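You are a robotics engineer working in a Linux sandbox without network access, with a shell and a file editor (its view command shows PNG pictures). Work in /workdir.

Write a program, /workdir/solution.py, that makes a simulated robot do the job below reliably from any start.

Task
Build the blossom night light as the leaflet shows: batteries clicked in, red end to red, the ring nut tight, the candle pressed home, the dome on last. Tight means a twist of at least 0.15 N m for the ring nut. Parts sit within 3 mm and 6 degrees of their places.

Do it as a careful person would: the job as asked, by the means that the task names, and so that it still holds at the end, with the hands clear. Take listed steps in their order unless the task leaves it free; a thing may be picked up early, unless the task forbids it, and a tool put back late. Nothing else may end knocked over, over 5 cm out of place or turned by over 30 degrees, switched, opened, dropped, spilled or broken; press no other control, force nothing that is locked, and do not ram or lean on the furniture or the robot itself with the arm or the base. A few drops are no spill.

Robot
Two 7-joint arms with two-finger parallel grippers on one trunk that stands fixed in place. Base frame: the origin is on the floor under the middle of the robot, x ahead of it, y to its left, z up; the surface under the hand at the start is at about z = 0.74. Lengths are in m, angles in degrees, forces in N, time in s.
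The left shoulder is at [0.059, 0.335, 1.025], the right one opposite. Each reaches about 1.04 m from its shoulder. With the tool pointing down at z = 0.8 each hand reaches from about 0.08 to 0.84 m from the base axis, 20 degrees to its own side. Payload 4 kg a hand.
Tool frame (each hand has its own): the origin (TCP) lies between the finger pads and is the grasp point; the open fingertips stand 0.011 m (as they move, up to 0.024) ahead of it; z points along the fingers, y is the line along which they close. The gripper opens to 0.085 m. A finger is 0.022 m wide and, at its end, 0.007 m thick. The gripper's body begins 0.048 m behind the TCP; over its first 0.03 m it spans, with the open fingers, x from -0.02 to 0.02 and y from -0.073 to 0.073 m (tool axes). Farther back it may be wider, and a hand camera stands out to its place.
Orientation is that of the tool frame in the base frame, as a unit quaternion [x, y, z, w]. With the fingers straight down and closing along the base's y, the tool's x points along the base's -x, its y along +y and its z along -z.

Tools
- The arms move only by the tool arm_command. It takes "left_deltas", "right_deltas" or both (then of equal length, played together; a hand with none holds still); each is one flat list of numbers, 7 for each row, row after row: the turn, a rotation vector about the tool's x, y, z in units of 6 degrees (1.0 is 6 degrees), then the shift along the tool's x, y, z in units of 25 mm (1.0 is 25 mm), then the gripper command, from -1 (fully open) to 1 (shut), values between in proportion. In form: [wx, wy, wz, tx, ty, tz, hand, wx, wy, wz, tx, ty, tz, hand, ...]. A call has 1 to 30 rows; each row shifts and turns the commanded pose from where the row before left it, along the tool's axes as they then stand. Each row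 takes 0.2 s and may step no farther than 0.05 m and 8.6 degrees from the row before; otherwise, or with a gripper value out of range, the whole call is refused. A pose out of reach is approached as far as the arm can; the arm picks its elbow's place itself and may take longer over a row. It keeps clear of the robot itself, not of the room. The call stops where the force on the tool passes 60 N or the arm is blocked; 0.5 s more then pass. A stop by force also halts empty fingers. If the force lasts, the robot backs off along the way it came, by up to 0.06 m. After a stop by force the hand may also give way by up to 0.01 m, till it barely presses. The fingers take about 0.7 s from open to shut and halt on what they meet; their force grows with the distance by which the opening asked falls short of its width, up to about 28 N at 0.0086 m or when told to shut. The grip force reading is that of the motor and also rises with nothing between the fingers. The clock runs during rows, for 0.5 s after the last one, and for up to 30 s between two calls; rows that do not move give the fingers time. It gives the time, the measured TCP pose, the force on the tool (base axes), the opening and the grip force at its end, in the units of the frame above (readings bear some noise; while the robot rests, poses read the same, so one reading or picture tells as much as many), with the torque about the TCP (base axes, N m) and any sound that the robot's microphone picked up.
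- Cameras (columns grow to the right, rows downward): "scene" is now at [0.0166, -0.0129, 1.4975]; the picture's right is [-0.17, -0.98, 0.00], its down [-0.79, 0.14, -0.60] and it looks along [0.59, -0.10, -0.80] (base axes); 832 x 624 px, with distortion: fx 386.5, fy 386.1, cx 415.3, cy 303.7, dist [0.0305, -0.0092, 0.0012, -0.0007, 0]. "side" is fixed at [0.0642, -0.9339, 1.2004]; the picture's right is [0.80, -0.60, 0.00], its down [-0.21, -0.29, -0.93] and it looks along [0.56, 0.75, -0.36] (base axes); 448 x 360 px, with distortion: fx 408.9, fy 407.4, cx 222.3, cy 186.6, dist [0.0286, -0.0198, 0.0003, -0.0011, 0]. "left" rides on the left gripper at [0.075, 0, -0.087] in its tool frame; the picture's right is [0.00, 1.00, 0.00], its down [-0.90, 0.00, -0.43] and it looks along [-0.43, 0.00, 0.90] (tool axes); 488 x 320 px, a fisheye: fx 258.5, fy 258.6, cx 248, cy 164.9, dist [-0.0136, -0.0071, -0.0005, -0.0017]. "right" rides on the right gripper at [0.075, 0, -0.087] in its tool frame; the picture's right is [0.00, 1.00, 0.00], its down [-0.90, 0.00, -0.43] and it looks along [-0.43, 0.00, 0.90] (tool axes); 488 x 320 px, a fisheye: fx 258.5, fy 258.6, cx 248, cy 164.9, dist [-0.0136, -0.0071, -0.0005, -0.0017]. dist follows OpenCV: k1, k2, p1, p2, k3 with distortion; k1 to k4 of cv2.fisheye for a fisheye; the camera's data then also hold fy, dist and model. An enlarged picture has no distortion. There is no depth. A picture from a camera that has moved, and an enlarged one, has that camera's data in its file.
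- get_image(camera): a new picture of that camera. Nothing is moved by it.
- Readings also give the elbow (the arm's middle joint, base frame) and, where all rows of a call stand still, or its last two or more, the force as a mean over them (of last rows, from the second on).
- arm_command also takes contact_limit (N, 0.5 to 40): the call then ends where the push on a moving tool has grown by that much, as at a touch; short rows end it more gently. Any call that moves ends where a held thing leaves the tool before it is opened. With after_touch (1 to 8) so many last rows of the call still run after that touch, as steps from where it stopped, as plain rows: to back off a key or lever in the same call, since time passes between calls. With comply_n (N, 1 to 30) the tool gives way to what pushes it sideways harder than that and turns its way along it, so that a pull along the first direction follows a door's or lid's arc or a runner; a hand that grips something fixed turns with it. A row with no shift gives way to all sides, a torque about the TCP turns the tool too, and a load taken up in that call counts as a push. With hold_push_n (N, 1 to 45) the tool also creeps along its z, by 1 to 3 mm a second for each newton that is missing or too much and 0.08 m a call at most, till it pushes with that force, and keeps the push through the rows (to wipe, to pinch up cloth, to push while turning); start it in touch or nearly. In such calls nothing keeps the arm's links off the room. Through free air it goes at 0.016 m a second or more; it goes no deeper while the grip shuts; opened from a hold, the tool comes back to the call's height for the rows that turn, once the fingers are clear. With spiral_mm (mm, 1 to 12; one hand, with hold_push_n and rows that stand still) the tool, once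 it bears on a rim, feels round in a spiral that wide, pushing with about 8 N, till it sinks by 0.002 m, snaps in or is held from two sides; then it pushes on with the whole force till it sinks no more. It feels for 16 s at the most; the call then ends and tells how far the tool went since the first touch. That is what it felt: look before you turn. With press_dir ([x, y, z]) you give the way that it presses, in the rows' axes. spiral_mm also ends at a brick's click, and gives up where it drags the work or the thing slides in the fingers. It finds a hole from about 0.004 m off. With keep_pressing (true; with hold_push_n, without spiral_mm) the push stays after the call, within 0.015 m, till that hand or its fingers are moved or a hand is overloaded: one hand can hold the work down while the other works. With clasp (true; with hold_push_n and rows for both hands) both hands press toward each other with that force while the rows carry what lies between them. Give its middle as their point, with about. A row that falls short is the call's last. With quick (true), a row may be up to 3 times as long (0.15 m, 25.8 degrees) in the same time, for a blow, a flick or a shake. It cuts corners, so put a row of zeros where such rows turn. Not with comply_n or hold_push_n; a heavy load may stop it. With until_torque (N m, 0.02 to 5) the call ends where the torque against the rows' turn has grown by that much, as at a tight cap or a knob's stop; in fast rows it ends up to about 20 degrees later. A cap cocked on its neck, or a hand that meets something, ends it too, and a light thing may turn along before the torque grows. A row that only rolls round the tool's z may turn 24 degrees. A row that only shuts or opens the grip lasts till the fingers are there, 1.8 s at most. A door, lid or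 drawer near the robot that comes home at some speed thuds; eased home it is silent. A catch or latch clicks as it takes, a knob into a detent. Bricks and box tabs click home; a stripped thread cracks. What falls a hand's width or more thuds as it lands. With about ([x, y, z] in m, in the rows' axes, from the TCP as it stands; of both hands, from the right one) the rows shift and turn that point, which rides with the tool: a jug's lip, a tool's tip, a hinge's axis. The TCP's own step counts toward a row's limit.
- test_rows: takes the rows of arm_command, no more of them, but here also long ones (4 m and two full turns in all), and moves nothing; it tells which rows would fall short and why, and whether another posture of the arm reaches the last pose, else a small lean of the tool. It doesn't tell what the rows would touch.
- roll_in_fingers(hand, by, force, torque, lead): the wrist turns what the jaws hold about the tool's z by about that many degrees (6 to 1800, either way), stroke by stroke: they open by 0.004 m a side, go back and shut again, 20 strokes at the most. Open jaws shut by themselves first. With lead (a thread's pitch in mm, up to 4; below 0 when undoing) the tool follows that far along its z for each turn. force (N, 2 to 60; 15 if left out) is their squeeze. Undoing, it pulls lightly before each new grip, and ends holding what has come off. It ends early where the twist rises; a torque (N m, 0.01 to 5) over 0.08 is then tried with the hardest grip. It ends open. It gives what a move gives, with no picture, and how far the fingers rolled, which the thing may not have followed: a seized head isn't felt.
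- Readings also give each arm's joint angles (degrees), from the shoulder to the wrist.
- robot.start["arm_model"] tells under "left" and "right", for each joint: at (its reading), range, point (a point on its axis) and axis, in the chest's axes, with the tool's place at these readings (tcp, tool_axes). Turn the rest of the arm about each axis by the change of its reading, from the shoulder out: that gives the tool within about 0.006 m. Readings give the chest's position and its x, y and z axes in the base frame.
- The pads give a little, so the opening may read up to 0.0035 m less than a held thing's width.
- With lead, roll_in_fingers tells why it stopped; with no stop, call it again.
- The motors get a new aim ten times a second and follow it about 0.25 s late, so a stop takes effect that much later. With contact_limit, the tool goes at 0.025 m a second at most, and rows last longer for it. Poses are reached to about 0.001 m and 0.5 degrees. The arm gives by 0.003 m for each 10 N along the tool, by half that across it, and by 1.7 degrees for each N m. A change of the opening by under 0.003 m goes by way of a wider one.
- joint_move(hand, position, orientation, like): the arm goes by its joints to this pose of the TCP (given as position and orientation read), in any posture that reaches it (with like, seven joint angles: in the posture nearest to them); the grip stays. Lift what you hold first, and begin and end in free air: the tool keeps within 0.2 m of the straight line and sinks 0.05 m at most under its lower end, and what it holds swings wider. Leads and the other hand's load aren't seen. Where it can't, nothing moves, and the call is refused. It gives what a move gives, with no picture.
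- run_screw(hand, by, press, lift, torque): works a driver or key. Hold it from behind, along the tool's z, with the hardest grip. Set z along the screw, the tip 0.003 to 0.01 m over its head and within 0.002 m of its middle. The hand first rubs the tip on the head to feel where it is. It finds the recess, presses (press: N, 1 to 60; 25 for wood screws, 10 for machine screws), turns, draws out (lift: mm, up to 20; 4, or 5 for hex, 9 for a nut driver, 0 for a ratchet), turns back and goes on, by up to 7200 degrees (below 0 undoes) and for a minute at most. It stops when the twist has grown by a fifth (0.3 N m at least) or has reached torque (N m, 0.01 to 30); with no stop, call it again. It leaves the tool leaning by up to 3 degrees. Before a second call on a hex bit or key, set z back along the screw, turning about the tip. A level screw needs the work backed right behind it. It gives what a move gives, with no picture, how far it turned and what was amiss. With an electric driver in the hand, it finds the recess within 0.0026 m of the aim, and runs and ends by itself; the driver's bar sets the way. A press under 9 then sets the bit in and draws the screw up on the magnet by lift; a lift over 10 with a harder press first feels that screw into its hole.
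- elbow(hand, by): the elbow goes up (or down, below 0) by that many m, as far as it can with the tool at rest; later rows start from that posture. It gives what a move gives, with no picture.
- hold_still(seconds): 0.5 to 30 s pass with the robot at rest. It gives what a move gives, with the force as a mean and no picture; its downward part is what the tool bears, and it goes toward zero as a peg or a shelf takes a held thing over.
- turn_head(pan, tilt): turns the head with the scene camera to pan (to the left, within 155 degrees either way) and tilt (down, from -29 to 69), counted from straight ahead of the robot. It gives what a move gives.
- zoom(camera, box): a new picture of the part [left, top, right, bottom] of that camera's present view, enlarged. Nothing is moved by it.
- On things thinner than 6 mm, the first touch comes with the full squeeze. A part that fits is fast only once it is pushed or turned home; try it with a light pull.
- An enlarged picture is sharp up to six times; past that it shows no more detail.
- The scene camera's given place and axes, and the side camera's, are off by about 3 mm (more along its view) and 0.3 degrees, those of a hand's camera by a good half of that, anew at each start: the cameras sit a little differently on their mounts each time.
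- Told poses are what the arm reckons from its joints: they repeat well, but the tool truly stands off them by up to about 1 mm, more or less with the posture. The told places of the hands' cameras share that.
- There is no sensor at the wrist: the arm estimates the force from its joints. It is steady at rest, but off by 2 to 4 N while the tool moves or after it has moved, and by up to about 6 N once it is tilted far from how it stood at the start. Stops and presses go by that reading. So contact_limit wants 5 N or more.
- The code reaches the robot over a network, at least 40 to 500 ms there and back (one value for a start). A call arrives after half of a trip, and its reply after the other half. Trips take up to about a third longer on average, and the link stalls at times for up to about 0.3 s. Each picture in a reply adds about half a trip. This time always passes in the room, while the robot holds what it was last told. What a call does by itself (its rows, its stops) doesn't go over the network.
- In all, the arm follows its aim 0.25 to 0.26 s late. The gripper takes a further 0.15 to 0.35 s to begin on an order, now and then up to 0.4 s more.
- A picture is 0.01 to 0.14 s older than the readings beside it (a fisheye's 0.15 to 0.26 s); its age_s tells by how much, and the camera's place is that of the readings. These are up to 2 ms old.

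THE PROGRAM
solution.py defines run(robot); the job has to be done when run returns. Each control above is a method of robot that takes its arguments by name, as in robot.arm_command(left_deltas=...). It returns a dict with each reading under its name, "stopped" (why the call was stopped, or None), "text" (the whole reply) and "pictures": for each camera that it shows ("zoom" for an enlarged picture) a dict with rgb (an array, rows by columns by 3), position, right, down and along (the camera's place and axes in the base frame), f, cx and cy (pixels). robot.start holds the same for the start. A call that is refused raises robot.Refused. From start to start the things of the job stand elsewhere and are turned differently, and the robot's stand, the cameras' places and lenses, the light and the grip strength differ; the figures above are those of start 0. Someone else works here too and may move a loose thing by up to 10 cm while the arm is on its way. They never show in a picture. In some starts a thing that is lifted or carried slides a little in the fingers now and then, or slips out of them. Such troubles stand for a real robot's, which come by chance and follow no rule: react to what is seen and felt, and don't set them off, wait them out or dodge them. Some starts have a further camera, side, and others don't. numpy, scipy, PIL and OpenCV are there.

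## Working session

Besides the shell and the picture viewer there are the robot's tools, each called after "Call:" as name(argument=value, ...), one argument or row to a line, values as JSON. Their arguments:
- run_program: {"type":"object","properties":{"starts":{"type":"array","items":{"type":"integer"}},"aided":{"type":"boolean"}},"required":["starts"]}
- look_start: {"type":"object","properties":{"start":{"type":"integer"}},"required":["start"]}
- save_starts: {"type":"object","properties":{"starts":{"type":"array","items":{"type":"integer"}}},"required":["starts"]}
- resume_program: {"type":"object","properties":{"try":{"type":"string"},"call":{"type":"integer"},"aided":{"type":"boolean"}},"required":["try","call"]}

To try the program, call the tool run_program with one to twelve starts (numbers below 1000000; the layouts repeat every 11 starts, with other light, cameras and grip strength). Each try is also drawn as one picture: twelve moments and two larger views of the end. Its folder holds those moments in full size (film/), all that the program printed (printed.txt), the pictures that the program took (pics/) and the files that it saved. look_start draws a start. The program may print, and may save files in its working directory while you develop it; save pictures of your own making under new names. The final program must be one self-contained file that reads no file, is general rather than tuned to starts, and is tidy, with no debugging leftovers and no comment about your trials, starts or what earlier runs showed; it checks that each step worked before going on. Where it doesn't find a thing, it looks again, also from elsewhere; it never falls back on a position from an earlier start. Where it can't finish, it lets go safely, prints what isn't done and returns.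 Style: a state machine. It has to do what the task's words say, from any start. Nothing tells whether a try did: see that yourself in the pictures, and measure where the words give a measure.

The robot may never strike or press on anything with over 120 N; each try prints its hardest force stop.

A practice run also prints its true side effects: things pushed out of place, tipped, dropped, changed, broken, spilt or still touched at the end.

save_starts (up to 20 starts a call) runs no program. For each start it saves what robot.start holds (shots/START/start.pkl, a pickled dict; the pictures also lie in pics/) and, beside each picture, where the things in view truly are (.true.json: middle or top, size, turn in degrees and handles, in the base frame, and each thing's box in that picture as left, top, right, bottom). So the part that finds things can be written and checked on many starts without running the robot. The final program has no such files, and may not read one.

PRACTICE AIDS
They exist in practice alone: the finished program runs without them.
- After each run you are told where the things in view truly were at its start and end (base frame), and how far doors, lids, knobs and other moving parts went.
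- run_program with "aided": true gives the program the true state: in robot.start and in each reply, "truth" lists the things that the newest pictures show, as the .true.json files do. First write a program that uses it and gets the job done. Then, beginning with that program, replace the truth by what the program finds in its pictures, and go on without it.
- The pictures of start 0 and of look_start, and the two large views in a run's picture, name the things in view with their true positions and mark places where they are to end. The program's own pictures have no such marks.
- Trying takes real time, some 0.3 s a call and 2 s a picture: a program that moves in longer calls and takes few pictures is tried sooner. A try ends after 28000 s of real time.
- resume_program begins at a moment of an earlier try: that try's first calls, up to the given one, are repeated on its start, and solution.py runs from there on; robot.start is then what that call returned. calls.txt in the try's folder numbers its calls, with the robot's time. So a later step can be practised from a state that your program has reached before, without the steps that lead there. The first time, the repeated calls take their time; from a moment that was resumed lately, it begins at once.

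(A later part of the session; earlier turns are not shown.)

```bash
cd /workdir && wc -l src/* && ls && ls runs | tail -30 && cat lg.sh pl.sh && cat ov.py
```

```text
  112 src/a_geom.py
   89 src/b_shapes.py
  239 src/c_vision.py
  259 src/d_find.py
  130 src/e_room.py
  281 src/f_robot.py
  175 src/g_plan.py
  302 src/h_bench.py
  461 src/i_job.py
 2048 total
build.py
cases.py
col.py
dev.py
e1.py
e2.py
e3.py
e4.py
e5.py
e6.py
e_edit1.py
e_edit2.py
e_edit3.py
e_edit4.py
e_edit5.py
e_edit6.py
e_edit7.py
lay.py
lg.sh
lib.py
mont.py
mos.py
ov.py
pic.py
pics
pl.sh
runs
shots
solution.py
src
start0
sub.py
t1.py
t_b.py
t_can.py
t_can2.py
t_col.py
t_dome.py
t_dome2.py
t_dome3.py
t_held.py
t_hs.py
t_lamp.py
t_load.py
t_map.py
t_p2.py
t_plan.py
t_rack.py
t_rim.py
t_shape.py
t_show.py
t_sur.py
t_sur2.py
t_x.py
v
014_start6
014_start7
015_start1
015_start3
015_start6
015_start8
016_start12
016_start14
016_start17
016_start19
017_start17
018_start11
018_start13
018_start15
018_start16
018_start17
018_start18
018_start20
018_start21
019_start22
019_start23
019_start24
019_start25
019_start26
019_start27
019_start28
019_start29
019_start30
019_start31
019_start32
#!/bin/bash
# lg.sh run from to [width]
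grep -v -e ' pic ' -e '^    fit' runs/$1/log.txt | sed -e 's/  */ /g' -e 's/ F\[[^]]*\] j7 [^ ]* *$//' | awk -v a="$2" -v b="$3" '/^ #/{n=substr($1,2)+0} n>=a&&n<=b' | cut -c1-${4:-190}
#!/bin/bash
# pl.sh run from to : compact
./lg.sh $1 $2 $3 400 | grep -E "^(===|!!!|plan|NO|measure|load|sits|lamp|sight|glance)|cont|hold|heard|stopped|reach${5:+|$5}" | sed -E -e 's/stopped in row ([0-9]+) \([a-z]+ hand\): /S\1 /' -e 's/the force on the tool changed.*/touch/' -e 's/STOP/S/' -e 's/^lamp [0-9]s base \[([^]]*) 772.0\] (y[^ ]*) t0.0 h0 ERR (\[[^ ]* [^ ]*) [^]]*\] true (y[^ ]*) t([0-9]*) \|( deck.* (ERR[^]]*\]) true (y[^ ]*).*)?/lamp \1 \2 E\3] \4 t\5/' -e 's/ j7 [^ ]*//' -e 's/^load (True|False) ([a-z]*) \[[^]]*\] y[^ ]* (t[^ ]*) h[^ ]* (ERR \[[^]]*\]) true y[^ ]*/load \1 \3 \4/' -e 's/^load True/load/' -e 's/it sank and bears again, or is held from two sides/sank/' -e 's/; the commanded.*//' | cut -c1-${4:-150}


# ---- development overlay
import re as _re, pickle as _pk, time as _time, traceback as _tb
HITCHES = 4
SKIP = {}
_LOG = open('log.txt', 'w', buffering=1)
_S = {'truth': [], 'call': 0, 'pic': 0, 't': 0, 'all': {}}
def log(*a): print(*a, file=_LOG)
def fv(v, k=1000, d=1): return '[' + ' '.join(f'{x*k:.{d}f}' for x in v) + ']'
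_NAME = {'pink': 'blossom pick', 'yellow': 'blossom pick', 'leaf': 'leaf pick', 'battery': 'battery', 'nut': 'ring nut', 'candle': 'electric candle', 'deck': 'deck', 'dome': 'dome', 'base': 'lamp base'}
_MID = {'pink': 25.5, 'yellow': 25.5, 'leaf': 22, 'battery': 0, 'nut': 5.5, 'candle': 42.5, 'deck': 11, 'dome': 77.5, 'base': 32}
def versus(kind, pose, truth=None):
    c = pose(Z * _MID[kind] * MM)
    s = f'{kind} {fv(c)} y{pose.yaw:.1f} t{pose.tilt:.1f} h{heading(pose.axis):.0f}'
    ts = [t for t in (truth or _S['truth']) if t['name'] == _NAME[kind]]
    if ts:
        t = min(ts, key=lambda t: norm(np.array(t['centre']) - c))
        s += f" ERR {fv(c - t['centre'])} true y{t['yaw']:.0f} t{t['tilt']}"
    return s
class Spy:
    def __init__(s, robot): s._r = robot; s.start = robot.start; s.Refused = robot.Refused
    def __getattr__(s, name):
        f = getattr(s._r, name)
        def call(**k):
            r = f(**k); _S['call'] += 1
            if 'truth' in r and r.get('pictures'): _S['truth'] = r['truth']
            if r.get('pictures'):
                _S['pic'] += 1; log(f"  #{_S['call']} pic {k.get('camera')}")
            elif 'time' in r:
                _S['t'] = r['time']
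                h = k.get('hand') or ('left' if 'left_deltas' in k else 'right')
                p = Pose(np.array(r[h + '_position']), Rotation.from_quat(r[h + '_orientation']).as_matrix())
                o = {a: b for a, b in k.items() if 'deltas' not in a and a != 'press_dir'}
                n = len(k.get(h + '_deltas', [])) // 7
                extra = ' '.join(l for l in r['text'].split('\n') if (l.split(':')[0].strip() not in r or 'heard' in l or 'out of reach' in l) and l.strip())
                extra = _re.sub(r'stopped in row (\d+) \(\w+ hand\): ', r'STOP\1 ', extra); extra = _re.sub(r'; the commanded pose (is now the measured one|now lies on[^.]*\.?)', '', extra).replace('the force on the tool changed by as much as was asked', 'touch')[:200]
                o = ' '.join(f'{a[:4]}{b}' for a, b in o.items())
                arm = _S['job'].arms[h == 'right'] if 'job' in _S else None
                log(f"  #{_S['call']} {r['time']:.0f}s {h[0]}{n} {fv(p.p)} f{heading(p.R[:,0]):.0f} l{between(p.axis,-Z):.0f} op{r[h+'_opening']*1000:.1f} F{fv(r[h+'_ft_force'],1,0)} j7 {r[h+'_joint angles'][0]:.0f},{r[h+'_joint angles'][1]:.0f},{r[h+'_joint angles'][6]:.0f}/{arm.side*arm.roll_at(p) if arm else 0:.0f} {o} {extra or r['stopped'] or ''}")
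            return r
        return call
def _after(cls, name, report):
    f = getattr(cls, name)
    def g(self, *a, **k):
        t0 = _time.process_time(); r = f(self, *a, **k)
        try: report(self, r, _time.process_time() - t0, *a)
        except Exception: log(_tb.format_exc())
        return r
    setattr(cls, name, g)
def _show(j, p, thing):
    if p is None: return f'NO PLAN {thing.kind} {fv(thing.pose.p)}'
    put = j.frames[p.place.frame] @ p.put
    return f'plan {thing.kind} {fv(thing.pose.p, d=0)} t{thing.pose.tilt:.0f} {p.arm.name} c{p.cost:.1f} w{p.grasp.width*1000:.0f} take f{heading(p.take.R[:,0]):.0f} l{between(p.take.axis,-Z):.0f} -> {p.place.frame} {p.place.slot or ""} f{heading(put.R[:,0]):.0f} l{between(put.axis,-Z):.0f}'
_DUMP = open('cases.pkl', 'wb')
def _dump(what, **k): _pk.dump(dict(what=what, **k), _DUMP); _DUMP.flush()
def inhand(arm):
    ts = [t for t in _S['truth'] if t['name'] == _NAME[arm.held.kind]]
    if not ts: return ''
    t = min(ts, key=lambda t: norm(np.array(t['centre']) - arm.pose.p))
    return 'TRUEin ' + fv(arm.pose.inverse()(t['centre']))
_look = Camera.look
def _lk(self, *a):
    v = _look(self, *a)
    j = _S['job']; P = lambda p: p and (p.p, p.R); arm = {a.name: a for a in j.arms}.get(self.name)
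    v.call = _S['call']
    _dump('view', call=v.call, cam=self.name, pose=P(v.pose), f=v.focal, c=v.centre, balance=self.balance, hidden=v.hidden, truth=_S['truth'], tool=P(v.mount), opening=arm and arm.opening,
          held=arm and arm.held and (arm.held.kind, P(arm.held.pose), arm.held.point, arm.held.width), lamp=P(j.lamp), boards={k: P(p) for k, p in j.boards.items()},
          fitted={k: (t.kind, P(t.pose)) for k, t in j.fitted.items()}, loose=[(t.kind, P(t.pose)) for t in j.loose], why=[f.name for f in _tb.extract_stack()][-6:-1],
          arms={k: x for k, x in j.readings.items() if k.startswith(('left_', 'right_'))}, point=a[0])
    if self.name == 'scene':
        for t in _S['truth']: _S['all'][(t['name'], *np.round(t['centre'], 2))] = t
    return v
Camera.look = _lk
_ov = Bench.overview
def _ovw(self): _S['all'] = {}; return _ov(self)
Bench.overview = _ovw
_after(Bench, 'survey', lambda j, r, dt, *a: log(f'survey {dt:.0f}s boards', {k: (fv(p.p), round(p.yaw, 1)) for k, p in j.boards.items()}, *['\n   ' + versus(t.kind, t.pose, list(_S['all'].values())) + f' s{t.score:.2f}' for t in j.loose + [Thing('base', j.lamp)]]))
_after(Camera, 'calibrate', lambda c, r, dt, s, *a: log('calib', c.name, fv(c.error.p), fv(np.degrees(cv2.Rodrigues(c.error.R)[0].ravel()), 1, 2), [len(x[1]) for x in s], 'place', fv(r.p), round(r.yaw, 1), 'balance', c.balance))
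_after(Bench, 'measure', lambda j, r, dt, arm, t, h: log(f'measure {dt:.0f}s', versus(t.kind, t.pose)))
_after(Bench, 'watch_lamp', lambda j, r, dt, *a: log(f'lamp {dt:.0f}s', versus('base', j.lamp), '|', versus('deck', j.lamp + Z * RIM_TOP) if 'deck' in j.fitted else ''))
_after(Bench, 'glance_at_lamp', lambda j, r, dt, *a: log(f'glance {dt:.0f}s', versus('base', j.lamp)))
_after(Bench, 'watch_rack', lambda j, r, dt, *a: log('rack', fv(j.boards['rack'].p), round(j.boards['rack'].yaw, 1)))
_after(Bench, 'watch_load', lambda j, r, dt, arm, *a: log(f'load {r is not None}', versus(arm.held.kind, arm.pose @ arm.held.pose), 'in', fv(arm.held.pose(Z * _MID[arm.held.kind] * MM)), fv(arm.held.pose.axis[:2], 57.3), inhand(arm)))
_after(Bench, 'sight_axis', lambda j, r, dt, arm: log('sight', versus(arm.held.kind, arm.pose @ arm.held.pose), fv(arm.held.pose.axis[:2], 57.3), inhand(arm)))
_after(Job, 'plan_for', lambda j, r, dt, t, *a: log(_show(j, r, t), f'{dt:.0f}s'))
_after(Job, 'sits', lambda j, r, dt, v, t, *a: log('sits', r, versus(t.kind, j.lamp @ t.pose)))
_fit = fit
def fit(matches, *a, **k):
    r = _fit(matches, *a, **k)
    if matches[0].pixels >= 96 and _S.get('job') and _S['job'].head and matches[0].view.pose.p[2] < 1.4: log(f'    fit {matches[0].kind} {r[1]:.2f}')
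    return r
for _n in ('prepare', 'fit_battery', 'fit_deck', 'fit_nut', 'tighten', 'fit_candle', 'fit_leaf', 'fit_blossom', 'inspect', 'fit_dome', 'recover', 'finish'):
    def _mk(n, f):
        def g(self):
            log(f"=== {n} at {_S['t']:.0f}s call {_S['call']}")
            try: return f(self)
            except Exception as e:
                log('!!!', repr(e)); 
                if not isinstance(e, Hitch): log(_tb.format_exc())
                raise
        return g
    setattr(Job, _n, _mk(_n, getattr(Job, _n)))
def run(robot):
    j = _S['job'] = Job(Spy(robot))
    j.MAX_HITCHES = HITCHES
    for name, state in SKIP.items(): setattr(j, name, lambda state=state: getattr(State, state))
    j.run()
    print('robot time', round(_S['t']), 'calls', _S['call'], 'pics', _S['pic'])
```

```bash
cd /workdir && cat src/i_job.py
```

```text
# ----------------------------------------------------------------------------------------------------- the job

NUT_START, NUT_SEAT, THREAD_PITCH = 56.5 * MM, 52 * MM, 1.5 * MM
CANDLE_SEAT = 52.5 * MM
# Where a pick's tip is tried round the aim (mm): toward the hand's camera and sideways.
PROBES = ((0, 0), (2, 0), (-2, 0), (0, 2), (0, -2), (4, 0), (-4, 0))


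class State(enum.Enum):
    PREPARE = 'finding the parts'
    BATTERIES = 'clicking in the batteries'
    DECK = 'setting the deck on the base'
    NUT = 'setting the ring nut on the post'
    TIGHTEN = 'tightening the ring nut'
    CANDLE = 'pressing the candle home'
    LEAVES = 'planting the leaves'
    BLOSSOMS = 'planting the blossoms'
    INSPECT = 'checking the picks'
    DOME = 'setting the dome on'
    DONE = 'done'


class Job(Bench):
    """The steps of the leaflet, one state each."""

    MAX_HITCHES = 8

    def __init__(self, robot):
        super().__init__(robot)
        self.screwed = 0.0
        self.plan = None
        self.setbacks = 0

    def run(self):
        steps = {
            State.PREPARE: self.prepare, State.BATTERIES: self.fit_battery, State.DECK: self.fit_deck,
            State.NUT: self.fit_nut, State.TIGHTEN: self.tighten, State.CANDLE: self.fit_candle,
            State.LEAVES: self.fit_leaf, State.BLOSSOMS: self.fit_blossom, State.INSPECT: self.inspect,
            State.DOME: self.fit_dome,
        }
        state, hitches, troubled = State.PREPARE, dict.fromkeys(State, 0), False
        while state is not State.DONE and hitches[state] <= self.MAX_HITCHES:
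            try:
                if troubled:
                    self.recover()
                state, troubled = steps[state](), False
            except (Hitch, self.robot.Refused) as hitch:
                print(f'While {state.value}: {hitch}')
                hitches[state] += 1
                troubled = True
        self.finish()
        states = list(State)
        undone = [left.value for left in states[states.index(state):-1]]
        print('Not done: ' + ', '.join(undone) + '.' if undone else 'The night light is built.')

    def recover(self):
        """Gets the hands clear and looks at the table again. A part that keeps failing is laid down for a new grip."""
        for arm in self.arms:
            self.withdraw(arm)
        self.survey()
        self.setbacks += 1
        for arm in self.arms:
            if arm.held and self.setbacks > 1:
                self.lay_down(arm)
                self.survey()

    def finish(self):
        for arm in self.arms:
            try:
                self.withdraw(arm)
                if arm.held:
                    self.lay_down(arm)
                self.park(arm)
            except (Hitch, self.robot.Refused) as hitch:
                print(f'While clearing the {arm.name} hand: {hitch}')

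    @staticmethod
    def withdraw(arm):
        if not arm.held and arm.asked < arm.opening - 2 * MM:
            arm.release()
        if arm.pose.p[2] < 0.93:
            with contextlib.suppress(Hitch):
                arm.lift(0.06)

    def lay_down(self, arm):
        """Sets what a hand holds on a free spot of the table."""
        part = arm.pose @ arm.held.pose
        lowest = np.vstack(pieces_of(arm.held.kind, part))[:, 2].min()
        spots = self.free_spots(0.1 if arm.held.kind in ('deck', 'dome') else 0.06) or self.free_spots(0.04)
        for spot in sorted(spots, key=lambda spot: norm(spot - vec(0.5, 0.15 * arm.side, TABLE))):
            facing = heading(spot - arm.shoulder) - heading(arm.pose.R[:, 0])
            tool = arm.pose.turned(turn(Z, facing), part.p) + level(spot - part.p, TABLE - lowest)
            if standing_cost(arm, tool, (arm.opening + 7 * MM,), Z * 0.04, self.room()) is not None:
                self.go(arm, tool + Z * 0.04)
                self.lower(arm, tool, 0.015, past=3 * MM)
                self.let_go(arm)
                return
        raise Hitch(f'there is no room to lay the {arm.held.kind} down')

    # ---- getting a part to where it goes

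    def free_spots(self, radius):
        room, disc = self.room(), lathe((2, radius / MM - 25), (2, radius / MM / 3))
        return [spot for spot in self.bare_spots(radius, 0.03) if room.clearance(spot + disc) > 25 * MM]

    def rack_stops(self, thing):
        """The free holes of the rack in which a pick can wait for a better grip or for the other hand."""
        if thing.kind not in PICKS or 'rack' not in self.boards:
            return []
        rack, shoulder = self.boards['rack'], self.nearest_arm(self.lamp.p).shoulder
        others = [other for other in self.loose if other is not thing or not thing.lying]
        return [Place('rack', Pose(hole - Z * PICK_DEPTH), True, 52, cost=8 * norm(rack(hole) - shoulder))
                for hole in RACK_HOLES if all(norm(flat(other.middle - rack(hole))) > 0.045 for other in others)]

    def table_stops(self, thing):
        """Places on the table where a part can wait, the most promising first."""
        if not thing.lying and thing.kind != 'nut':
            return []
        resting = turn(Z, heading(thing.pose.axis)) @ turn(Y, MARKS[thing.kind].lean) @ Z
        rotation = turn(Z, -heading(resting)) @ swing(thing.pose.axis, resting) @ thing.pose.R
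        corners = np.vstack(pieces_of(thing.kind, Pose(np.zeros(3), rotation)))
        centred = Pose(-level((corners.min(0) + corners.max(0)) / 2, corners[:, 2].min()), rotation)
        chosen = []
        for spot in sorted(self.free_spots(0.065) or self.free_spots(0.045), key=lambda spot: norm(spot - X * 0.45)):
            if len(chosen) < 4 and all(norm(spot - other) > 0.08 for other in chosen):
                chosen.append(spot)
        return [Place('room', upright(spot, yaw) @ centred, not thing.lying, 60)
                for spot in chosen for yaw in ((180, 0, 90, 270) if thing.lying else (0,))]

    def plan_for(self, thing, places, arms, stay=None):
        """The best way to get a part to one of the places, or to a stop from which it gets there more easily."""
        room = self.room(without=thing)

        def best(part, goals, hands=self.arms, near=None):
            floor = support_height(part.middle, {k: p for k, p in self.fixtures.items() if k != part.kind})
            return best_plan(part, goals, hands, self.frames, room, floor, near)

        def resting_at(stop):
            return Thing(thing.kind, self.frames[stop.frame] @ stop.pose)

        def route(part, hands=self.arms, near=None):
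            """The whole cost and the first leg of the way, straight or by the rack."""
            direct = best(part, places, hands, near)
            cost = direct.cost if direct else np.inf
            holes = self.rack_stops(thing) if cost > 9 else []
            while holes and (leg := best(part, holes, hands, near)):
                onward = best(resting_at(leg.place), places)
                if onward:
                    return (cost, direct) if cost < leg.cost + onward.cost else (leg.cost + onward.cost, leg)
                holes.remove(leg.place)
            return cost, direct

        total, plan = route(thing, arms, stay)
        for stop in self.table_stops(thing) if total > 28 else []:
            first = best(thing, [stop], arms, stay)
            rest = route(resting_at(stop))[0] if first else np.inf
            if rest < np.inf:
                return first if first.cost + rest < total else plan
        return plan

    def bring(self, places_by_kind):
        """Gets a part into a hand that can set it at one of the places for its kind. Returns the plan for that."""
        for _ in range(5):
            if not any(arm.held for arm in self.arms):
                self.take(places_by_kind)
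            if self.plan.place.frame == 'lamp':
                return self.plan
            self.rest_at_stop(self.plan)
        raise Hitch('the part does not get to the lamp')

    def take(self, places_by_kind):
        if not any(thing.kind in places_by_kind for thing in self.loose):
            self.survey()
        if not any(thing.kind in places_by_kind for thing in self.loose):
            self.search(list(places_by_kind))
        owner = self.nearest_arm(self.lamp.p)
        for thing in sorted((t for t in self.loose if t.kind in places_by_kind),
                            key=lambda t: norm(t.middle - owner.shoulder) + t.lying * (t.kind in PICKS)):
            places = places_by_kind[thing.kind]
            plan = self.plan_for(thing, places, self.arms)
            for _ in range(2 if plan else 0):
                arm = plan.arm
                arm.asked = 0.085
                self.measure(arm, thing, plan.take + Z * 0.035 + plan.take.axis * -0.025)
                plan = self.plan_for(thing, places, [arm], plan.take) or self.plan_for(thing, places, self.arms)
                if plan is None or plan.arm is arm:
                    break
            if plan:
                return self.grip(thing, plan)
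        raise Hitch('no hand can get at the part')

    def grip(self, thing, plan):
        arm, grasp = plan.arm, plan.grasp
        arm.asked = grasp.opening
        self.go(arm, plan.take + jaws_up(plan.take) * 0.035, without=thing)
        if arm.move(plan.take, contact_limit=8) and norm(arm.pose.p - plan.take.p) > 2 * MM:
            raise Hitch(f'the hand met something on its way down to the {thing.kind}')
        arm.grip(0)
        if not -5 * MM < arm.opening - grasp.width < 3.5 * MM:
            raise Hitch(f'the fingers did not close on the {thing.kind}')
        self.loose.remove(thing)
        arm.held, self.plan, self.setbacks = grasp, plan, 0
        if thing.kind in PICKS and not thing.lying:
            grasp.pose = arm.pose.inverse() @ thing.pose
        else:
            grasp.pose = grasp.pose + (plan.take.p[2] - arm.pose.p[2]) * (Z @ arm.pose.R)
        self.watch_load(arm, 'gripped')
        arm.lift(0.045)

    def put_pose(self, plan):
        """The tool pose that sets the part, as it now sits in the fingers, at its place."""
        frame, held = self.frames[plan.place.frame], plan.arm.held.pose
        goal, rotation = frame @ plan.place.pose, (frame @ plan.put).R
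        if plan.grasp.kind == 'deck':
            rotation = goal.R @ held.R.T
        rotation = swing(rotation @ held.axis, goal.axis) @ rotation
        return Pose(goal.p - rotation @ held.p, rotation)

    def approach(self, plan, height, since='carried'):
        """Carries the part over its place and measures both there. Returns the tool pose that sets it down."""
        arm, place, large = plan.arm, plan.place, plan.grasp.kind in ('deck', 'dome')
        if large:
            self.glance_at_lamp()
        self.go(arm, self.put_pose(plan) + Z * height)
        if place.frame == 'lamp':
            self.watch_lamp(arm, 0 if large else 10)
        elif place.frame == 'rack':
            self.watch_rack(arm, self.boards['rack'](place.pose.p))
        view = self.watch_load(arm, since)
        tool = self.put_pose(plan)
        if view and plan.grasp.kind in PICKS and place.frame != 'room':
            hole = self.frames[place.frame](place.pose.p) + Z * PICK_DEPTH
            for pixel in hole_pixels(view, [hole])[1]:
                offset = view.at_height(pixel, hole[2]) - hole
                tool += offset * (norm(offset) < 5 * MM)
        return tool

    @staticmethod
    def lower(arm, tool, clear, limit=6, past=0.0, step=0.004):
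        """Comes down to a tool pose from a height over it, stopping at a touch. Returns the height that is left."""
        arm.sounds = ''
        if arm.move(tool + Z * clear, contact_limit=10) and not arm.is_at(tool + Z * clear, 2 * MM, 2):
            raise Hitch(f'the {arm.held.kind} met something on its way down')
        arm.move(tool + -Z * past, step, contact_limit=limit)
        return arm.pose.p[2] - tool.p[2]

    @staticmethod
    def press_home(arm, pushes):
        """Presses harder and harder until the part snaps in. Returns whether it did."""
        for force, spiral in pushes:
            if 'snap' not in arm.sounds:
                arm.press(force, spiral)
        return 'snap' in arm.sounds

    @staticmethod
    def let_go(arm, rise=0.05):
        part = arm.pose @ arm.held.pose
        arm.release()
        arm.lift(rise)
        return part

    def rest_at_stop(self, plan):
        if plan.place.frame == 'rack':
            part = self.plant(plan)
        else:
            if self.lower(plan.arm, self.approach(plan, 0.03), 0.008, past=MM) > 6 * MM:
                raise Hitch('something is in the way on the table')
            part = self.let_go(plan.arm)
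        self.loose.append(Thing(plan.grasp.kind, part))

    def probe(self, arm, tool):
        """Lowers a pick into its hole, trying round the aim where it meets the surface. Returns whether it is in."""
        forward = unit(flat(tool.R[:, 0]))
        for along, beside in PROBES:
            aim = tool + (forward * along + cross(Z, forward) * beside) * MM
            left = self.lower(arm, aim, PICK_DEPTH + 4 * MM, limit=5, past=2 * MM, step=1.5 * MM)
            if 2 * MM < left < 6.5 * MM:
                arm.move(aim + -Z * 2 * MM, 1.5 * MM, contact_limit=6)
            if arm.pose.p[2] - tool.p[2] < 3 * MM:
                return True
            arm.shift(Z * (tool.p[2] + PICK_DEPTH + 4 * MM - arm.pose.p[2]))
        return False

    def plant(self, plan):
        """Sticks a pick into its hole and lets go. Returns the pick's pose."""
        arm = plan.arm
        for since in ('carried', 'sighted' if arm.held.blindness else 'pushed', 'pushed'):
            if since == 'sighted':
                self.sight_axis(arm)
            sank = self.probe(arm, self.approach(plan, 0.04, since))
            if sank and (self.watch_load(arm, 'pushed') or since != 'carried'):
                part, goal = arm.pose @ arm.held.pose, self.frames[plan.place.frame] @ plan.place.pose
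                if part.tilt < 12 and norm(part.p - goal.p) < 7 * MM:
                    self.let_go(arm)
                    return goal.turned(turn(Z, part.yaw - goal.yaw))
            arm.lift(0.025)
        raise Hitch(f'the {plan.grasp.kind} pick does not find its hole')

    def sits(self, view, thing, within=4 * MM):
        """Whether a picture shows a fitted part in its place."""
        pose = self.lamp @ thing.pose
        others = [piece for other in self.built if other.kind in PICKS + ('candle',)
                  and norm(other.pose.p - pose.p) > 5 * MM for piece in hull_of(other.kind, other.pose)]
        seen, score = fit([Match(thing.kind, view, pose, hidden=others)], pose, resting_freedoms(thing.kind, pose))
        return score > 0.35 and norm(seen.p - pose.p) < within

    # ---- the states

    def prepare(self):
        self.calibrate()
        return State.BATTERIES

    def fit_battery(self):
        places = [Place('lamp', Pose(holder, turn(X, -90)), False, 21, slot=('battery', i))
                  for i, holder in enumerate(HOLDERS) if ('battery', i) not in self.fitted]
        if not places:
            return State.DECK
        plan = self.bring({'battery': places})
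        arm = plan.arm
        for since, along in (('carried', 0), ('pushed', -MM), ('pushed', MM)):
            tool = self.approach(plan, 0.06, since) + self.lamp.R @ Y * along
            left = self.lower(arm, tool, 0.016, limit=12, past=8 * MM)
            if self.press_home(arm, [(20, 0)] if left < 10 * MM else []):
                self.let_go(arm, 0.07)
                self.fitted[plan.place.slot] = Thing('battery', plan.place.pose)
                self.watch_lamp(arm)
                return State.BATTERIES
            arm.lift(0.04)
        raise Hitch('the battery does not click in')

    def fit_deck(self):
        place = Place('lamp', Pose(Z * RIM_TOP), False, 9, drop=0.05)
        plan = self.bring({'deck': [place]})
        arm = plan.arm
        tool = self.approach(plan, 0.05)
        left = self.lower(arm, tool, 0.04, past=2 * MM)
        if left > 0.025:
            arm.press(10, spiral=4)
        for angle in (3, -6, 9, -12):
            if 2.5 * MM < arm.pose.p[2] - tool.p[2] < 0.025:
                arm.shift(Z * 5 * MM)
                arm.move(arm.pose.turned(turn(Z, angle), self.lamp.p))
                arm.shift(Z * (tool.p[2] - 2 * MM - arm.pose.p[2]), 0.004, contact_limit=6)
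        if arm.pose.p[2] - tool.p[2] > 2.5 * MM:
            raise Hitch('the deck does not go down')
        self.let_go(arm, 0.08)
        self.fitted['deck'] = Thing('deck', place.pose)
        self.watch_lamp(arm)
        return State.NUT

    def fit_nut(self):
        plan = self.bring({'nut': [Place('lamp', Pose(Z * NUT_START), True, 1)]})
        arm = plan.arm
        tool = self.approach(plan, 0.04)
        if self.lower(arm, tool, 0.013, past=MM) > 4 * MM:
            arm.press(10, spiral=3)
        if arm.pose.p[2] - tool.p[2] > 4 * MM:
            raise Hitch('the ring nut does not go over the post')
        arm.release(14 * MM)
        self.fitted['nut'] = Thing('nut', Pose(Z * NUT_SEAT))
        return State.TIGHTEN

    def tighten(self):
        """Screws the nut down. It is tight when the whole lamp, pressed to the table, starts to turn with it, which
        takes about twice the twist that is asked for."""
        arm = self.plan.arm
        width, stroke = GRIPS['nut'][1] * MM, 300
        arm.asked = width + 14 * MM
        if norm(flat(arm.pose.p - self.lamp.p)) > 0.01 or arm.pose.p[2] > TABLE + 0.1:
            self.go(arm, self.viewpoint(arm, self.lamp.p, 0.14))
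        self.watch_lamp(arm)
        while self.screwed < 2200:
            height = max(NUT_START - THREAD_PITCH * self.screwed / 360, NUT_SEAT) + 3 * MM + tip(width)
            arm.move(Pose(self.lamp.p + Z * height, tool_rotation(heading(arm.pose.R[:, 0]))))
            arm.command(arm.rolling(arm.pose, -30 * round((arm.roll + stroke / 2) / 30)) or [arm.pose])
            arm.grip(0)
            if abs(arm.opening - width) > 3 * MM:
                raise Hitch('the fingers did not close on the ring nut')
            arm.shift(-Z * 1.5 * MM)
            yaw, turned = self.lamp.yaw, 0
            while turned < stroke:
                step = min(stroke - turned, max(15, 720 - self.screwed))
                arm.command(arm.rolling(arm.pose, step, advance=THREAD_PITCH * step / 360))
                turned, self.screwed = turned + step, self.screwed + step
                self.watch_lamp(arm, 20)
                if wrap(yaw - self.lamp.yaw) > 8:
                    arm.release(14 * MM)
                    arm.lift(0.06)
                    return State.CANDLE
            arm.release(14 * MM)
        raise Hitch('the ring nut does not get tight')

    def fit_candle(self):
        place = Place('lamp', Pose(Z * CANDLE_SEAT), True, 48)
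        plan = self.bring({'candle': [place]})
        arm = plan.arm
        for since in ('carried', 'sighted', 'pushed'):
            if since == 'sighted':
                self.sight_axis(arm)
            tool = self.approach(plan, 0.04, since)
            self.lower(arm, tool, 0.017, past=3 * MM)
            self.press_home(arm, [(15, 3)])
            if self.press_home(arm, [(20, 0), (26, 0)] if arm.pose.p[2] - tool.p[2] < 7 * MM else []):
                self.let_go(arm, 0.07)
                self.fitted['candle'] = Thing('candle', place.pose)
                return State.LEAVES
            arm.lift(0.03)
        raise Hitch('the candle does not snap home')

    def fit_pick(self, kinds):
        """Plants one more pick of these kinds. Returns False when their holes are all filled."""
        places = {}
        for i, (hole, kind) in enumerate(zip(DECK_HOLES, DECK_PATTERN)):
            if kind in kinds and ('pick', i) not in self.fitted:
                place = Place('lamp', Pose(hole + Z * (RIM_TOP - PICK_DEPTH)), True, 45, slot=('pick', i))
                places.setdefault(kind, []).append(place)
        if places:
            plan = self.bring(places)
            pose = self.plant(plan)
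            self.fitted[plan.place.slot] = thing = Thing(plan.grasp.kind, self.lamp.inverse() @ pose)
            if not self.sits(self.watch_lamp(plan.arm), thing):
                del self.fitted[plan.place.slot]
                raise Hitch(f'the {thing.kind} pick does not stand in its hole')
        return bool(places)

    def fit_leaf(self):
        return State.LEAVES if self.fit_pick(('leaf',)) else State.BLOSSOMS

    def fit_blossom(self):
        return State.BLOSSOMS if self.fit_pick(('pink', 'yellow')) else State.INSPECT

    def inspect(self):
        doubtful = [slot for slot, thing in self.fitted.items() if thing.kind in PICKS]
        if len(doubtful) < len(DECK_HOLES):
            return State.LEAVES
        arm = self.plan.arm
        arm.asked = 0.085
        for angle in (0, 100, -100):
            self.go(arm, self.viewpoint(arm, self.lamp.p, 0.2, heading(self.lamp.p - arm.shoulder) + angle))
            view = self.watch_lamp(arm)
            doubtful = [slot for slot in doubtful if not self.sits(view, self.fitted[slot])]
            if not doubtful:
                return State.DOME
        for slot in doubtful:
            del self.fitted[slot]
        raise Hitch('not every pick stands in its hole')

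    def fit_dome(self):
        place = Place('lamp', Pose(Z * RIM_TOP), True, 33, drop=0.125)
        plan = self.bring({'dome': [place]})
        tool = self.approach(plan, 0.125)
        if self.lower(plan.arm, tool, 0.1, limit=5, past=4 * MM) > 4 * MM:
            plan.arm.lift(0.125)
            raise Hitch('the dome does not go down')
        self.let_go(plan.arm, 0.06)
        self.fitted['dome'] = Thing('dome', place.pose)
        return State.DONE


def run(robot):
    Job(robot).run()
```

```bash
cd /workdir && cat src/g_plan.py src/b_shapes.py
```

```text
# ---------------------------------------------------------------------------------------------------- planning

# Where along its axis a part is gripped, its width there, and how far the fingertips may reach past that point (mm).
GRIPS = {
    'leaf': (42, 29, (12,)), 'pink': (49, 40, (12, 6)), 'yellow': (49, 40, (12, 6)), 'candle': (52, 21, (10,)),
    'battery': (0, 14, (4,)), 'nut': (7, 31.5, (4,)), 'deck': (17, 32, (5,)), 'dome': (145, 27, (11,)),
}
PITCHES = sorted(range(-56, 57, 8), key=abs)


@dataclass
class Grasp:
    """A part in the fingers: its pose and the gripped point in the tool frame, its width and the opening before."""
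    kind: str
    pose: Pose
    point: np.ndarray
    width: float
    opening: float

    @property
    def blindness(self):
        """From 0 to 1, how much of a pick's stem its head hides from the hand's camera."""
        aside = between(HAND_CAMERA - self.pose.p, self.pose.axis)
        return float(np.clip((32 - aside) / 9, 0, 1)) * (self.kind in PICKS)


@dataclass(eq=False)
class Place:
    """Where a part may go: a pose on the lamp, on the rack or in the room, whether any turn about the vertical will
    do, how far the tool may lean there and over what height it has to come straight down."""
    frame: str
    pose: Pose
    any_turn: bool
    lean: float
    drop: float = 0.035
    cost: float = 0.0
    slot: object = None


@dataclass
class Plan:
    """Who takes a part with which tool pose, and the tool pose at its place, in that place's frame."""
    cost: float
    arm: Arm
    take: Pose
    grasp: Grasp
    place: Place
    put: Pose


@dataclass
class Way:
    """A way to set the jaws on a part: its cost, the camera's heading, the gripped height and width, the room to spare
    (mm), the tool's roll about the part's axis, and how far the closing jaws turn the part."""
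    cost: float
    facing: float
    height: float
    width: float
    spare: float = 14
    roll: float = 0
    skew: float = 0


def ways_to_grip(thing):
    height, width, _ = GRIPS[thing.kind]
    if not thing.lying:
        return [Way(0, facing, height, width) for facing in range(0, 360, 15)]
    ways = []
    for facing in (heading(thing.pose.axis), heading(-thing.pose.axis)):
        ways += [Way(0, facing, height, width)]
        ways += [Way(0.5 + (roll / 9) ** 2, facing, height, width, 8, roll) for roll in (0, 9, -9, 18, -18)]
        if thing.kind == 'battery':
            ways += [Way(1 + (skew / 25) ** 2, facing + skew, height, width, 12 + (skew / 8.5) ** 2, skew=skew)
                     for skew in (15, -15, 30, -30, 45, -45)]
            ways += [Way(3, facing + 90, 0, 50, 12)]
        elif thing.kind in PICKS:
            ways += [Way(6, facing, 12, 12, 10)]
    return ways


def grasps(thing, pitch, floor):
    """(cost, tool pose, grasp) for each way of gripping a part with the tool at a pitch. Over a low part, a leaning
    finger grips near its lower corner so as to stay off the floor."""
    depths = GRIPS[thing.kind][2]
    for way, depth in itertools.product(ways_to_grip(thing), depths):
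        point = thing.pose(Z * way.height * MM)
        gripped = thing.pose.turned(turn(Z, way.skew) if thing.lying else swing(thing.pose.axis, Z), point)
        rotation = turn(thing.pose.axis, way.roll) @ tool_rotation(way.facing, pitch)
        opening = (way.width + way.spare) * MM
        slope_x, slope_y, slope_z = np.abs(rotation[2])
        headroom = point[2] - floor - 1.5 * MM - (opening / 2 + 7.5 * MM) * slope_y
        inset = np.clip((headroom - 3 * MM * slope_z) / max(slope_x, 1e-6), 4 * MM, FINGER_WIDTH / 2)
        reach = min(depth * MM, (headroom - inset * slope_x) / slope_z)
        if reach > (5 if thing.kind in PICKS and way.height > 20 else 1.5) * MM:
            local = vec((inset - FINGER_WIDTH / 2) * np.sign(rotation[2, 0]), 0, tip(way.width * MM) - reach)
            tool = Pose(point - rotation @ local, rotation)
            if thing.kind == 'battery':
                # The fingers have to fit between the clips at the ends of its holder.
                tool += flat(rotation[:, 0]) * local[0]
            grasp = Grasp(thing.kind, tool.inverse() @ gripped, local, way.width * MM, opening)
            shallowness = (1 - reach / MM / depths[0]) * (thing.kind in PICKS)
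            yield way.cost + 1.4 * shallowness + grasp.blindness, tool, grasp


def jaws_up(tool):
    """The steepest way up that keeps a part midway between the fingers."""
    return unit(Z - tool.R[:, 1] * tool.R[2, 1])


def standing_cost(arm, tool, openings, rise, room):
    """What it costs an arm to come down to a tool pose and work its fingers there, or None where it cannot."""
    if arm.slack(tool + rise) < 6 * MM:
        return None
    costs = [arm.comfort(tool), arm.comfort(tool + rise)]
    if None in costs:
        return None
    clear = min(room.hand_clearance(tool, opening) for opening in openings)
    if norm(flat(rise)) > MM:
        clear = min(clear, room.hand_clearance(tool + rise, max(openings)))
    if clear < -2 * MM:
        return None
    return max(costs) + 3 * max(0, 1 - clear / 0.008) ** 2 + 0.3 * max(0, 1 - clear / 0.03) + 20 * (clear < MM)


def put_poses(place, frame, grasp):
    """Tool poses that bring a gripped part to a place."""
    goal = frame @ place.pose
    tool = goal @ grasp.pose.inverse()
    if grasp.kind == 'battery':
        local = tool.axis @ goal.R
        plumb = heading(-Z @ goal.R) - heading(local)
        tools = [tool.turned(turn(goal.axis, plumb + roll), goal.p) for roll in (0, 6, -6, 12, -12)]
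        return [tool for tool in tools if between(tool.axis, -Z) <= place.lean]
    if between(tool.axis, -Z) > place.lean:
        return []
    if not place.any_turn:
        return [tool]
    step = 6 if place.frame == 'lamp' and grasp.kind in PICKS else 15 if place.frame != 'room' else 30
    return [tool.turned(turn(Z, facing - heading(tool.R[:, 1])), goal.p) for facing in np.arange(0, 360, step)]


def best_plan(thing, places, arms, frames, room, floor, stay=None):
    """The best way to get a part to one of the places, or None. With stay, takes near that tool pose are preferred."""
    found, bound, cheapest = None, np.inf, min(place.cost for place in places)
    for pitch, arm in itertools.product(PITCHES, arms):
        leaning = (pitch / 16) ** 2 + cheapest
        if leaning > bound or (not thing.lying and abs(pitch) > max(place.lean for place in places)):
            continue
        takes = []
        for cost, tool, grasp in grasps(thing, pitch, floor):
            standing = None if leaning + cost > bound else standing_cost(
                arm, tool, (grasp.opening, grasp.width), jaws_up(tool) * 0.025, room)
            if standing is not None:
                rolling = abs(arm.roll_at(tool) - arm.roll) / (500 if stay is None else 60)
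                takes.append((leaning + cost + standing + rolling + (0 if stay is None else
                              between(tool.axis, stay.axis) / 30), tool, grasp))
        tried = set()
        for (cost, tool, grasp), place in itertools.product(sorted(takes, key=lambda take: take[0]), places):
            key = (id(place), *np.round(grasp.pose.p, 3), *np.round(grasp.pose.axis, 2))
            cost += place.cost - cheapest
            if (place.any_turn and key in tried) or cost > bound:
                continue
            if place.frame != 'room' and grasp.width != GRIPS[thing.kind][1] * MM:
                continue
            tried.add(key)
            for put in put_poses(place, frames[place.frame], grasp):
                total = cost + (between(put.axis, -Z) / 16) ** 2
                standing = None if total > bound else standing_cost(
                    arm, put, (grasp.width, grasp.width + 5 * MM), Z * place.drop, room)
                total += np.inf if standing is None else standing + abs(arm.roll_at(put) - arm.roll_at(tool)) / 500
                if total < bound:
                    found, bound = Plan(total, arm, tool, grasp, place, frames[place.frame].inverse() @ put), total
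    return found


# ------------------------------------------------------------------------------------------------------ shapes
# Each thing is drawn as coloured convex pieces in its own frame: the origin under its foot and z along its axis.
# A battery's z runs from its middle to its red end. The base's y points at its red plates.

RIM_TOP = 30 * MM
POST_TOP = 64 * MM
DECK_TOP = 10 * MM
RACK_TOP = 18 * MM
REST_TOP = 6 * MM
PICK_DEPTH = 10 * MM
SOCKET_FLOOR = 8 * MM
DOME_RIM = 80 * MM
KEY = vec(0, -30, 0) * MM
SWITCH = vec(0, -88, 0) * MM
HOLDERS = [vec(x, 0, 21) * MM for x in (-36, 36)]
LEAF_HOLES = [toward(a) * 54 * MM + Z * DECK_TOP for a in (0, 90, 180, 270)]
BLOSSOM_HOLES = [toward(a) * 50.5 * MM + Z * DECK_TOP for a in (45, 135, 225, 315)]
DECK_HOLES = LEAF_HOLES + BLOSSOM_HOLES
DECK_PATTERN = ['leaf'] * 4 + ['pink', 'yellow', 'pink', 'yellow']
RACK_HOLES = [vec(x, y, 0) * MM + Z * RACK_TOP for x in (-96, -32, 32, 96) for y in (-34, 34)]
HOLES = {'deck': np.array(DECK_HOLES), 'rack': np.array(RACK_HOLES)}


def lathe(*profile, at=(0, 0), sides=20):
    """Points of a round body from (height, radius) pairs in mm."""
    ring = [toward(a) for a in np.arange(sides) * 360 / sides]
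    return np.array([d * r + vec(*at, h) for h, r in profile for d in ring]) * MM


def block(xs, ys, zs):
    return np.array(list(itertools.product(xs, ys, zs)), float) * MM


def tube(colour, inner, outer, low, high, sides=12):
    angles = np.arange(sides + 1) * 360 / sides
    return [(colour, np.array([toward(a) * r + Z * h for a in pair for r in (inner, outer) for h in (low, high)]) * MM)
            for pair in zip(angles, angles[1:])]


def blade(angle, *profile):
    """Points of one leaf from (height, radius, half width) triples in mm."""
    return np.array([turn(Z, angle) @ vec(r, s * w, h) for h, r, w in profile for s in (-1, 1)]) * MM


def pits(holes):
    return [('pit', lathe((0, 2.9), sides=12) + hole) for hole in holes]


def stem(length):
    return [('green', lathe((0, 1.3), (1.5, 2.4), (length, 2.4), sides=8)),
            ('green', lathe((10.5, 5.4), (12.5, 5.4), (15, 2.4), sides=12))]


def blossom(colour):
    return stem(33) + [('green', lathe((32, 2.4), (38.5, 5.5), sides=8)),
                       (colour, lathe((40, 6), (43, 14), (45.3, 17.7), (48, 20.3))),
                       (colour, lathe((44, 10), (50.5, 14.5)))]


OUTER_LEAF = (23.2, 1.1, 1.1), (28, 4.5, 4.5), (32.5, 8, 6.7), (33.7, 11, 0), (36.3, 12, 5), (40.7, 16.5, 0)
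INNER_LEAF = (23, 1, 1.5), (29.3, 2.6, 4.7), (34.4, 4.3, 6.1), (35.8, 9.4, 0), (39.6, 7.6, 4.3), (44, 10.4, 0)
DECK_MARKS = pits(DECK_HOLES) + [('gold', lathe((10, 5.5), at=(0, -30), sides=12))]
KNOB = [('walnut', lathe((131, 8), (139, 13), (150, 13), (155, 10)))]
SHAPES = {
    'pink': blossom('pink'),
    'yellow': blossom('gold'),
    'leaf': stem(25) + [('green', blade(a, *OUTER_LEAF)) for a in (0, 120, 240)]
    + [('green', blade(a, *INNER_LEAF)) for a in (60, 180, 300)],
    'battery': [('dark', lathe((-25.3, 7.2), (8.7, 7.2), sides=12)), ('red', lathe((8.7, 7.2), (23.6, 7.2), sides=12))],
    'nut': tube('brass', 9.7, 16, 0, 11),
    'candle': [('cream', lathe((12, 10.5), (62, 10.5))), ('flame', lathe((63, 1.5), (69, 3.4), (76, 2.8), (85, 0.3)))],
    'deck': [('lime', lathe((0, 75), (10, 75), sides=48))],
    'deck marks': DECK_MARKS,
    'rack marks': pits(RACK_HOLES),
    'base': [('wood', lathe((0, 90), (30, 90), sides=48))],
    'base marks': [('red', block((x - 10, x + 10), (25.7, 28.1), (16, 26.3))) for x in (-36, 36)]
    + [('slate', block((x - 10, x + 10), (-26, 25), (14,))) for x in (-36, 36)],
    'lamp': [('wood', lathe((0, 90), (30, 90), sides=48)), ('lime', lathe((30, 75), (40, 75), sides=48))],
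    'lamp marks': [(colour, points + Z * RIM_TOP) for colour, points in DECK_MARKS],
    'post': [('gold', lathe((14, 10), (64, 10))), ('gold', lathe((14, 4), (43, 4), at=(0, -30)))],
    'knob': KNOB,
    'dome': KNOB + tube('gold', 78, 81, 0, 4, sides=24),
    'rack': [('pine', block((-118, 118), (-56, 56), (0, 18)))],
    'rest': [('pine', block((-115, 115), (-37.5, 37.5), (0, 6)))],
    'leaflet': [('paper', vec([0, 210, 5], [0, -210, 5], [185, -210, 265], [185, 210, 265]) * MM)],
}
PICKS = ('leaf', 'pink', 'yellow')
```

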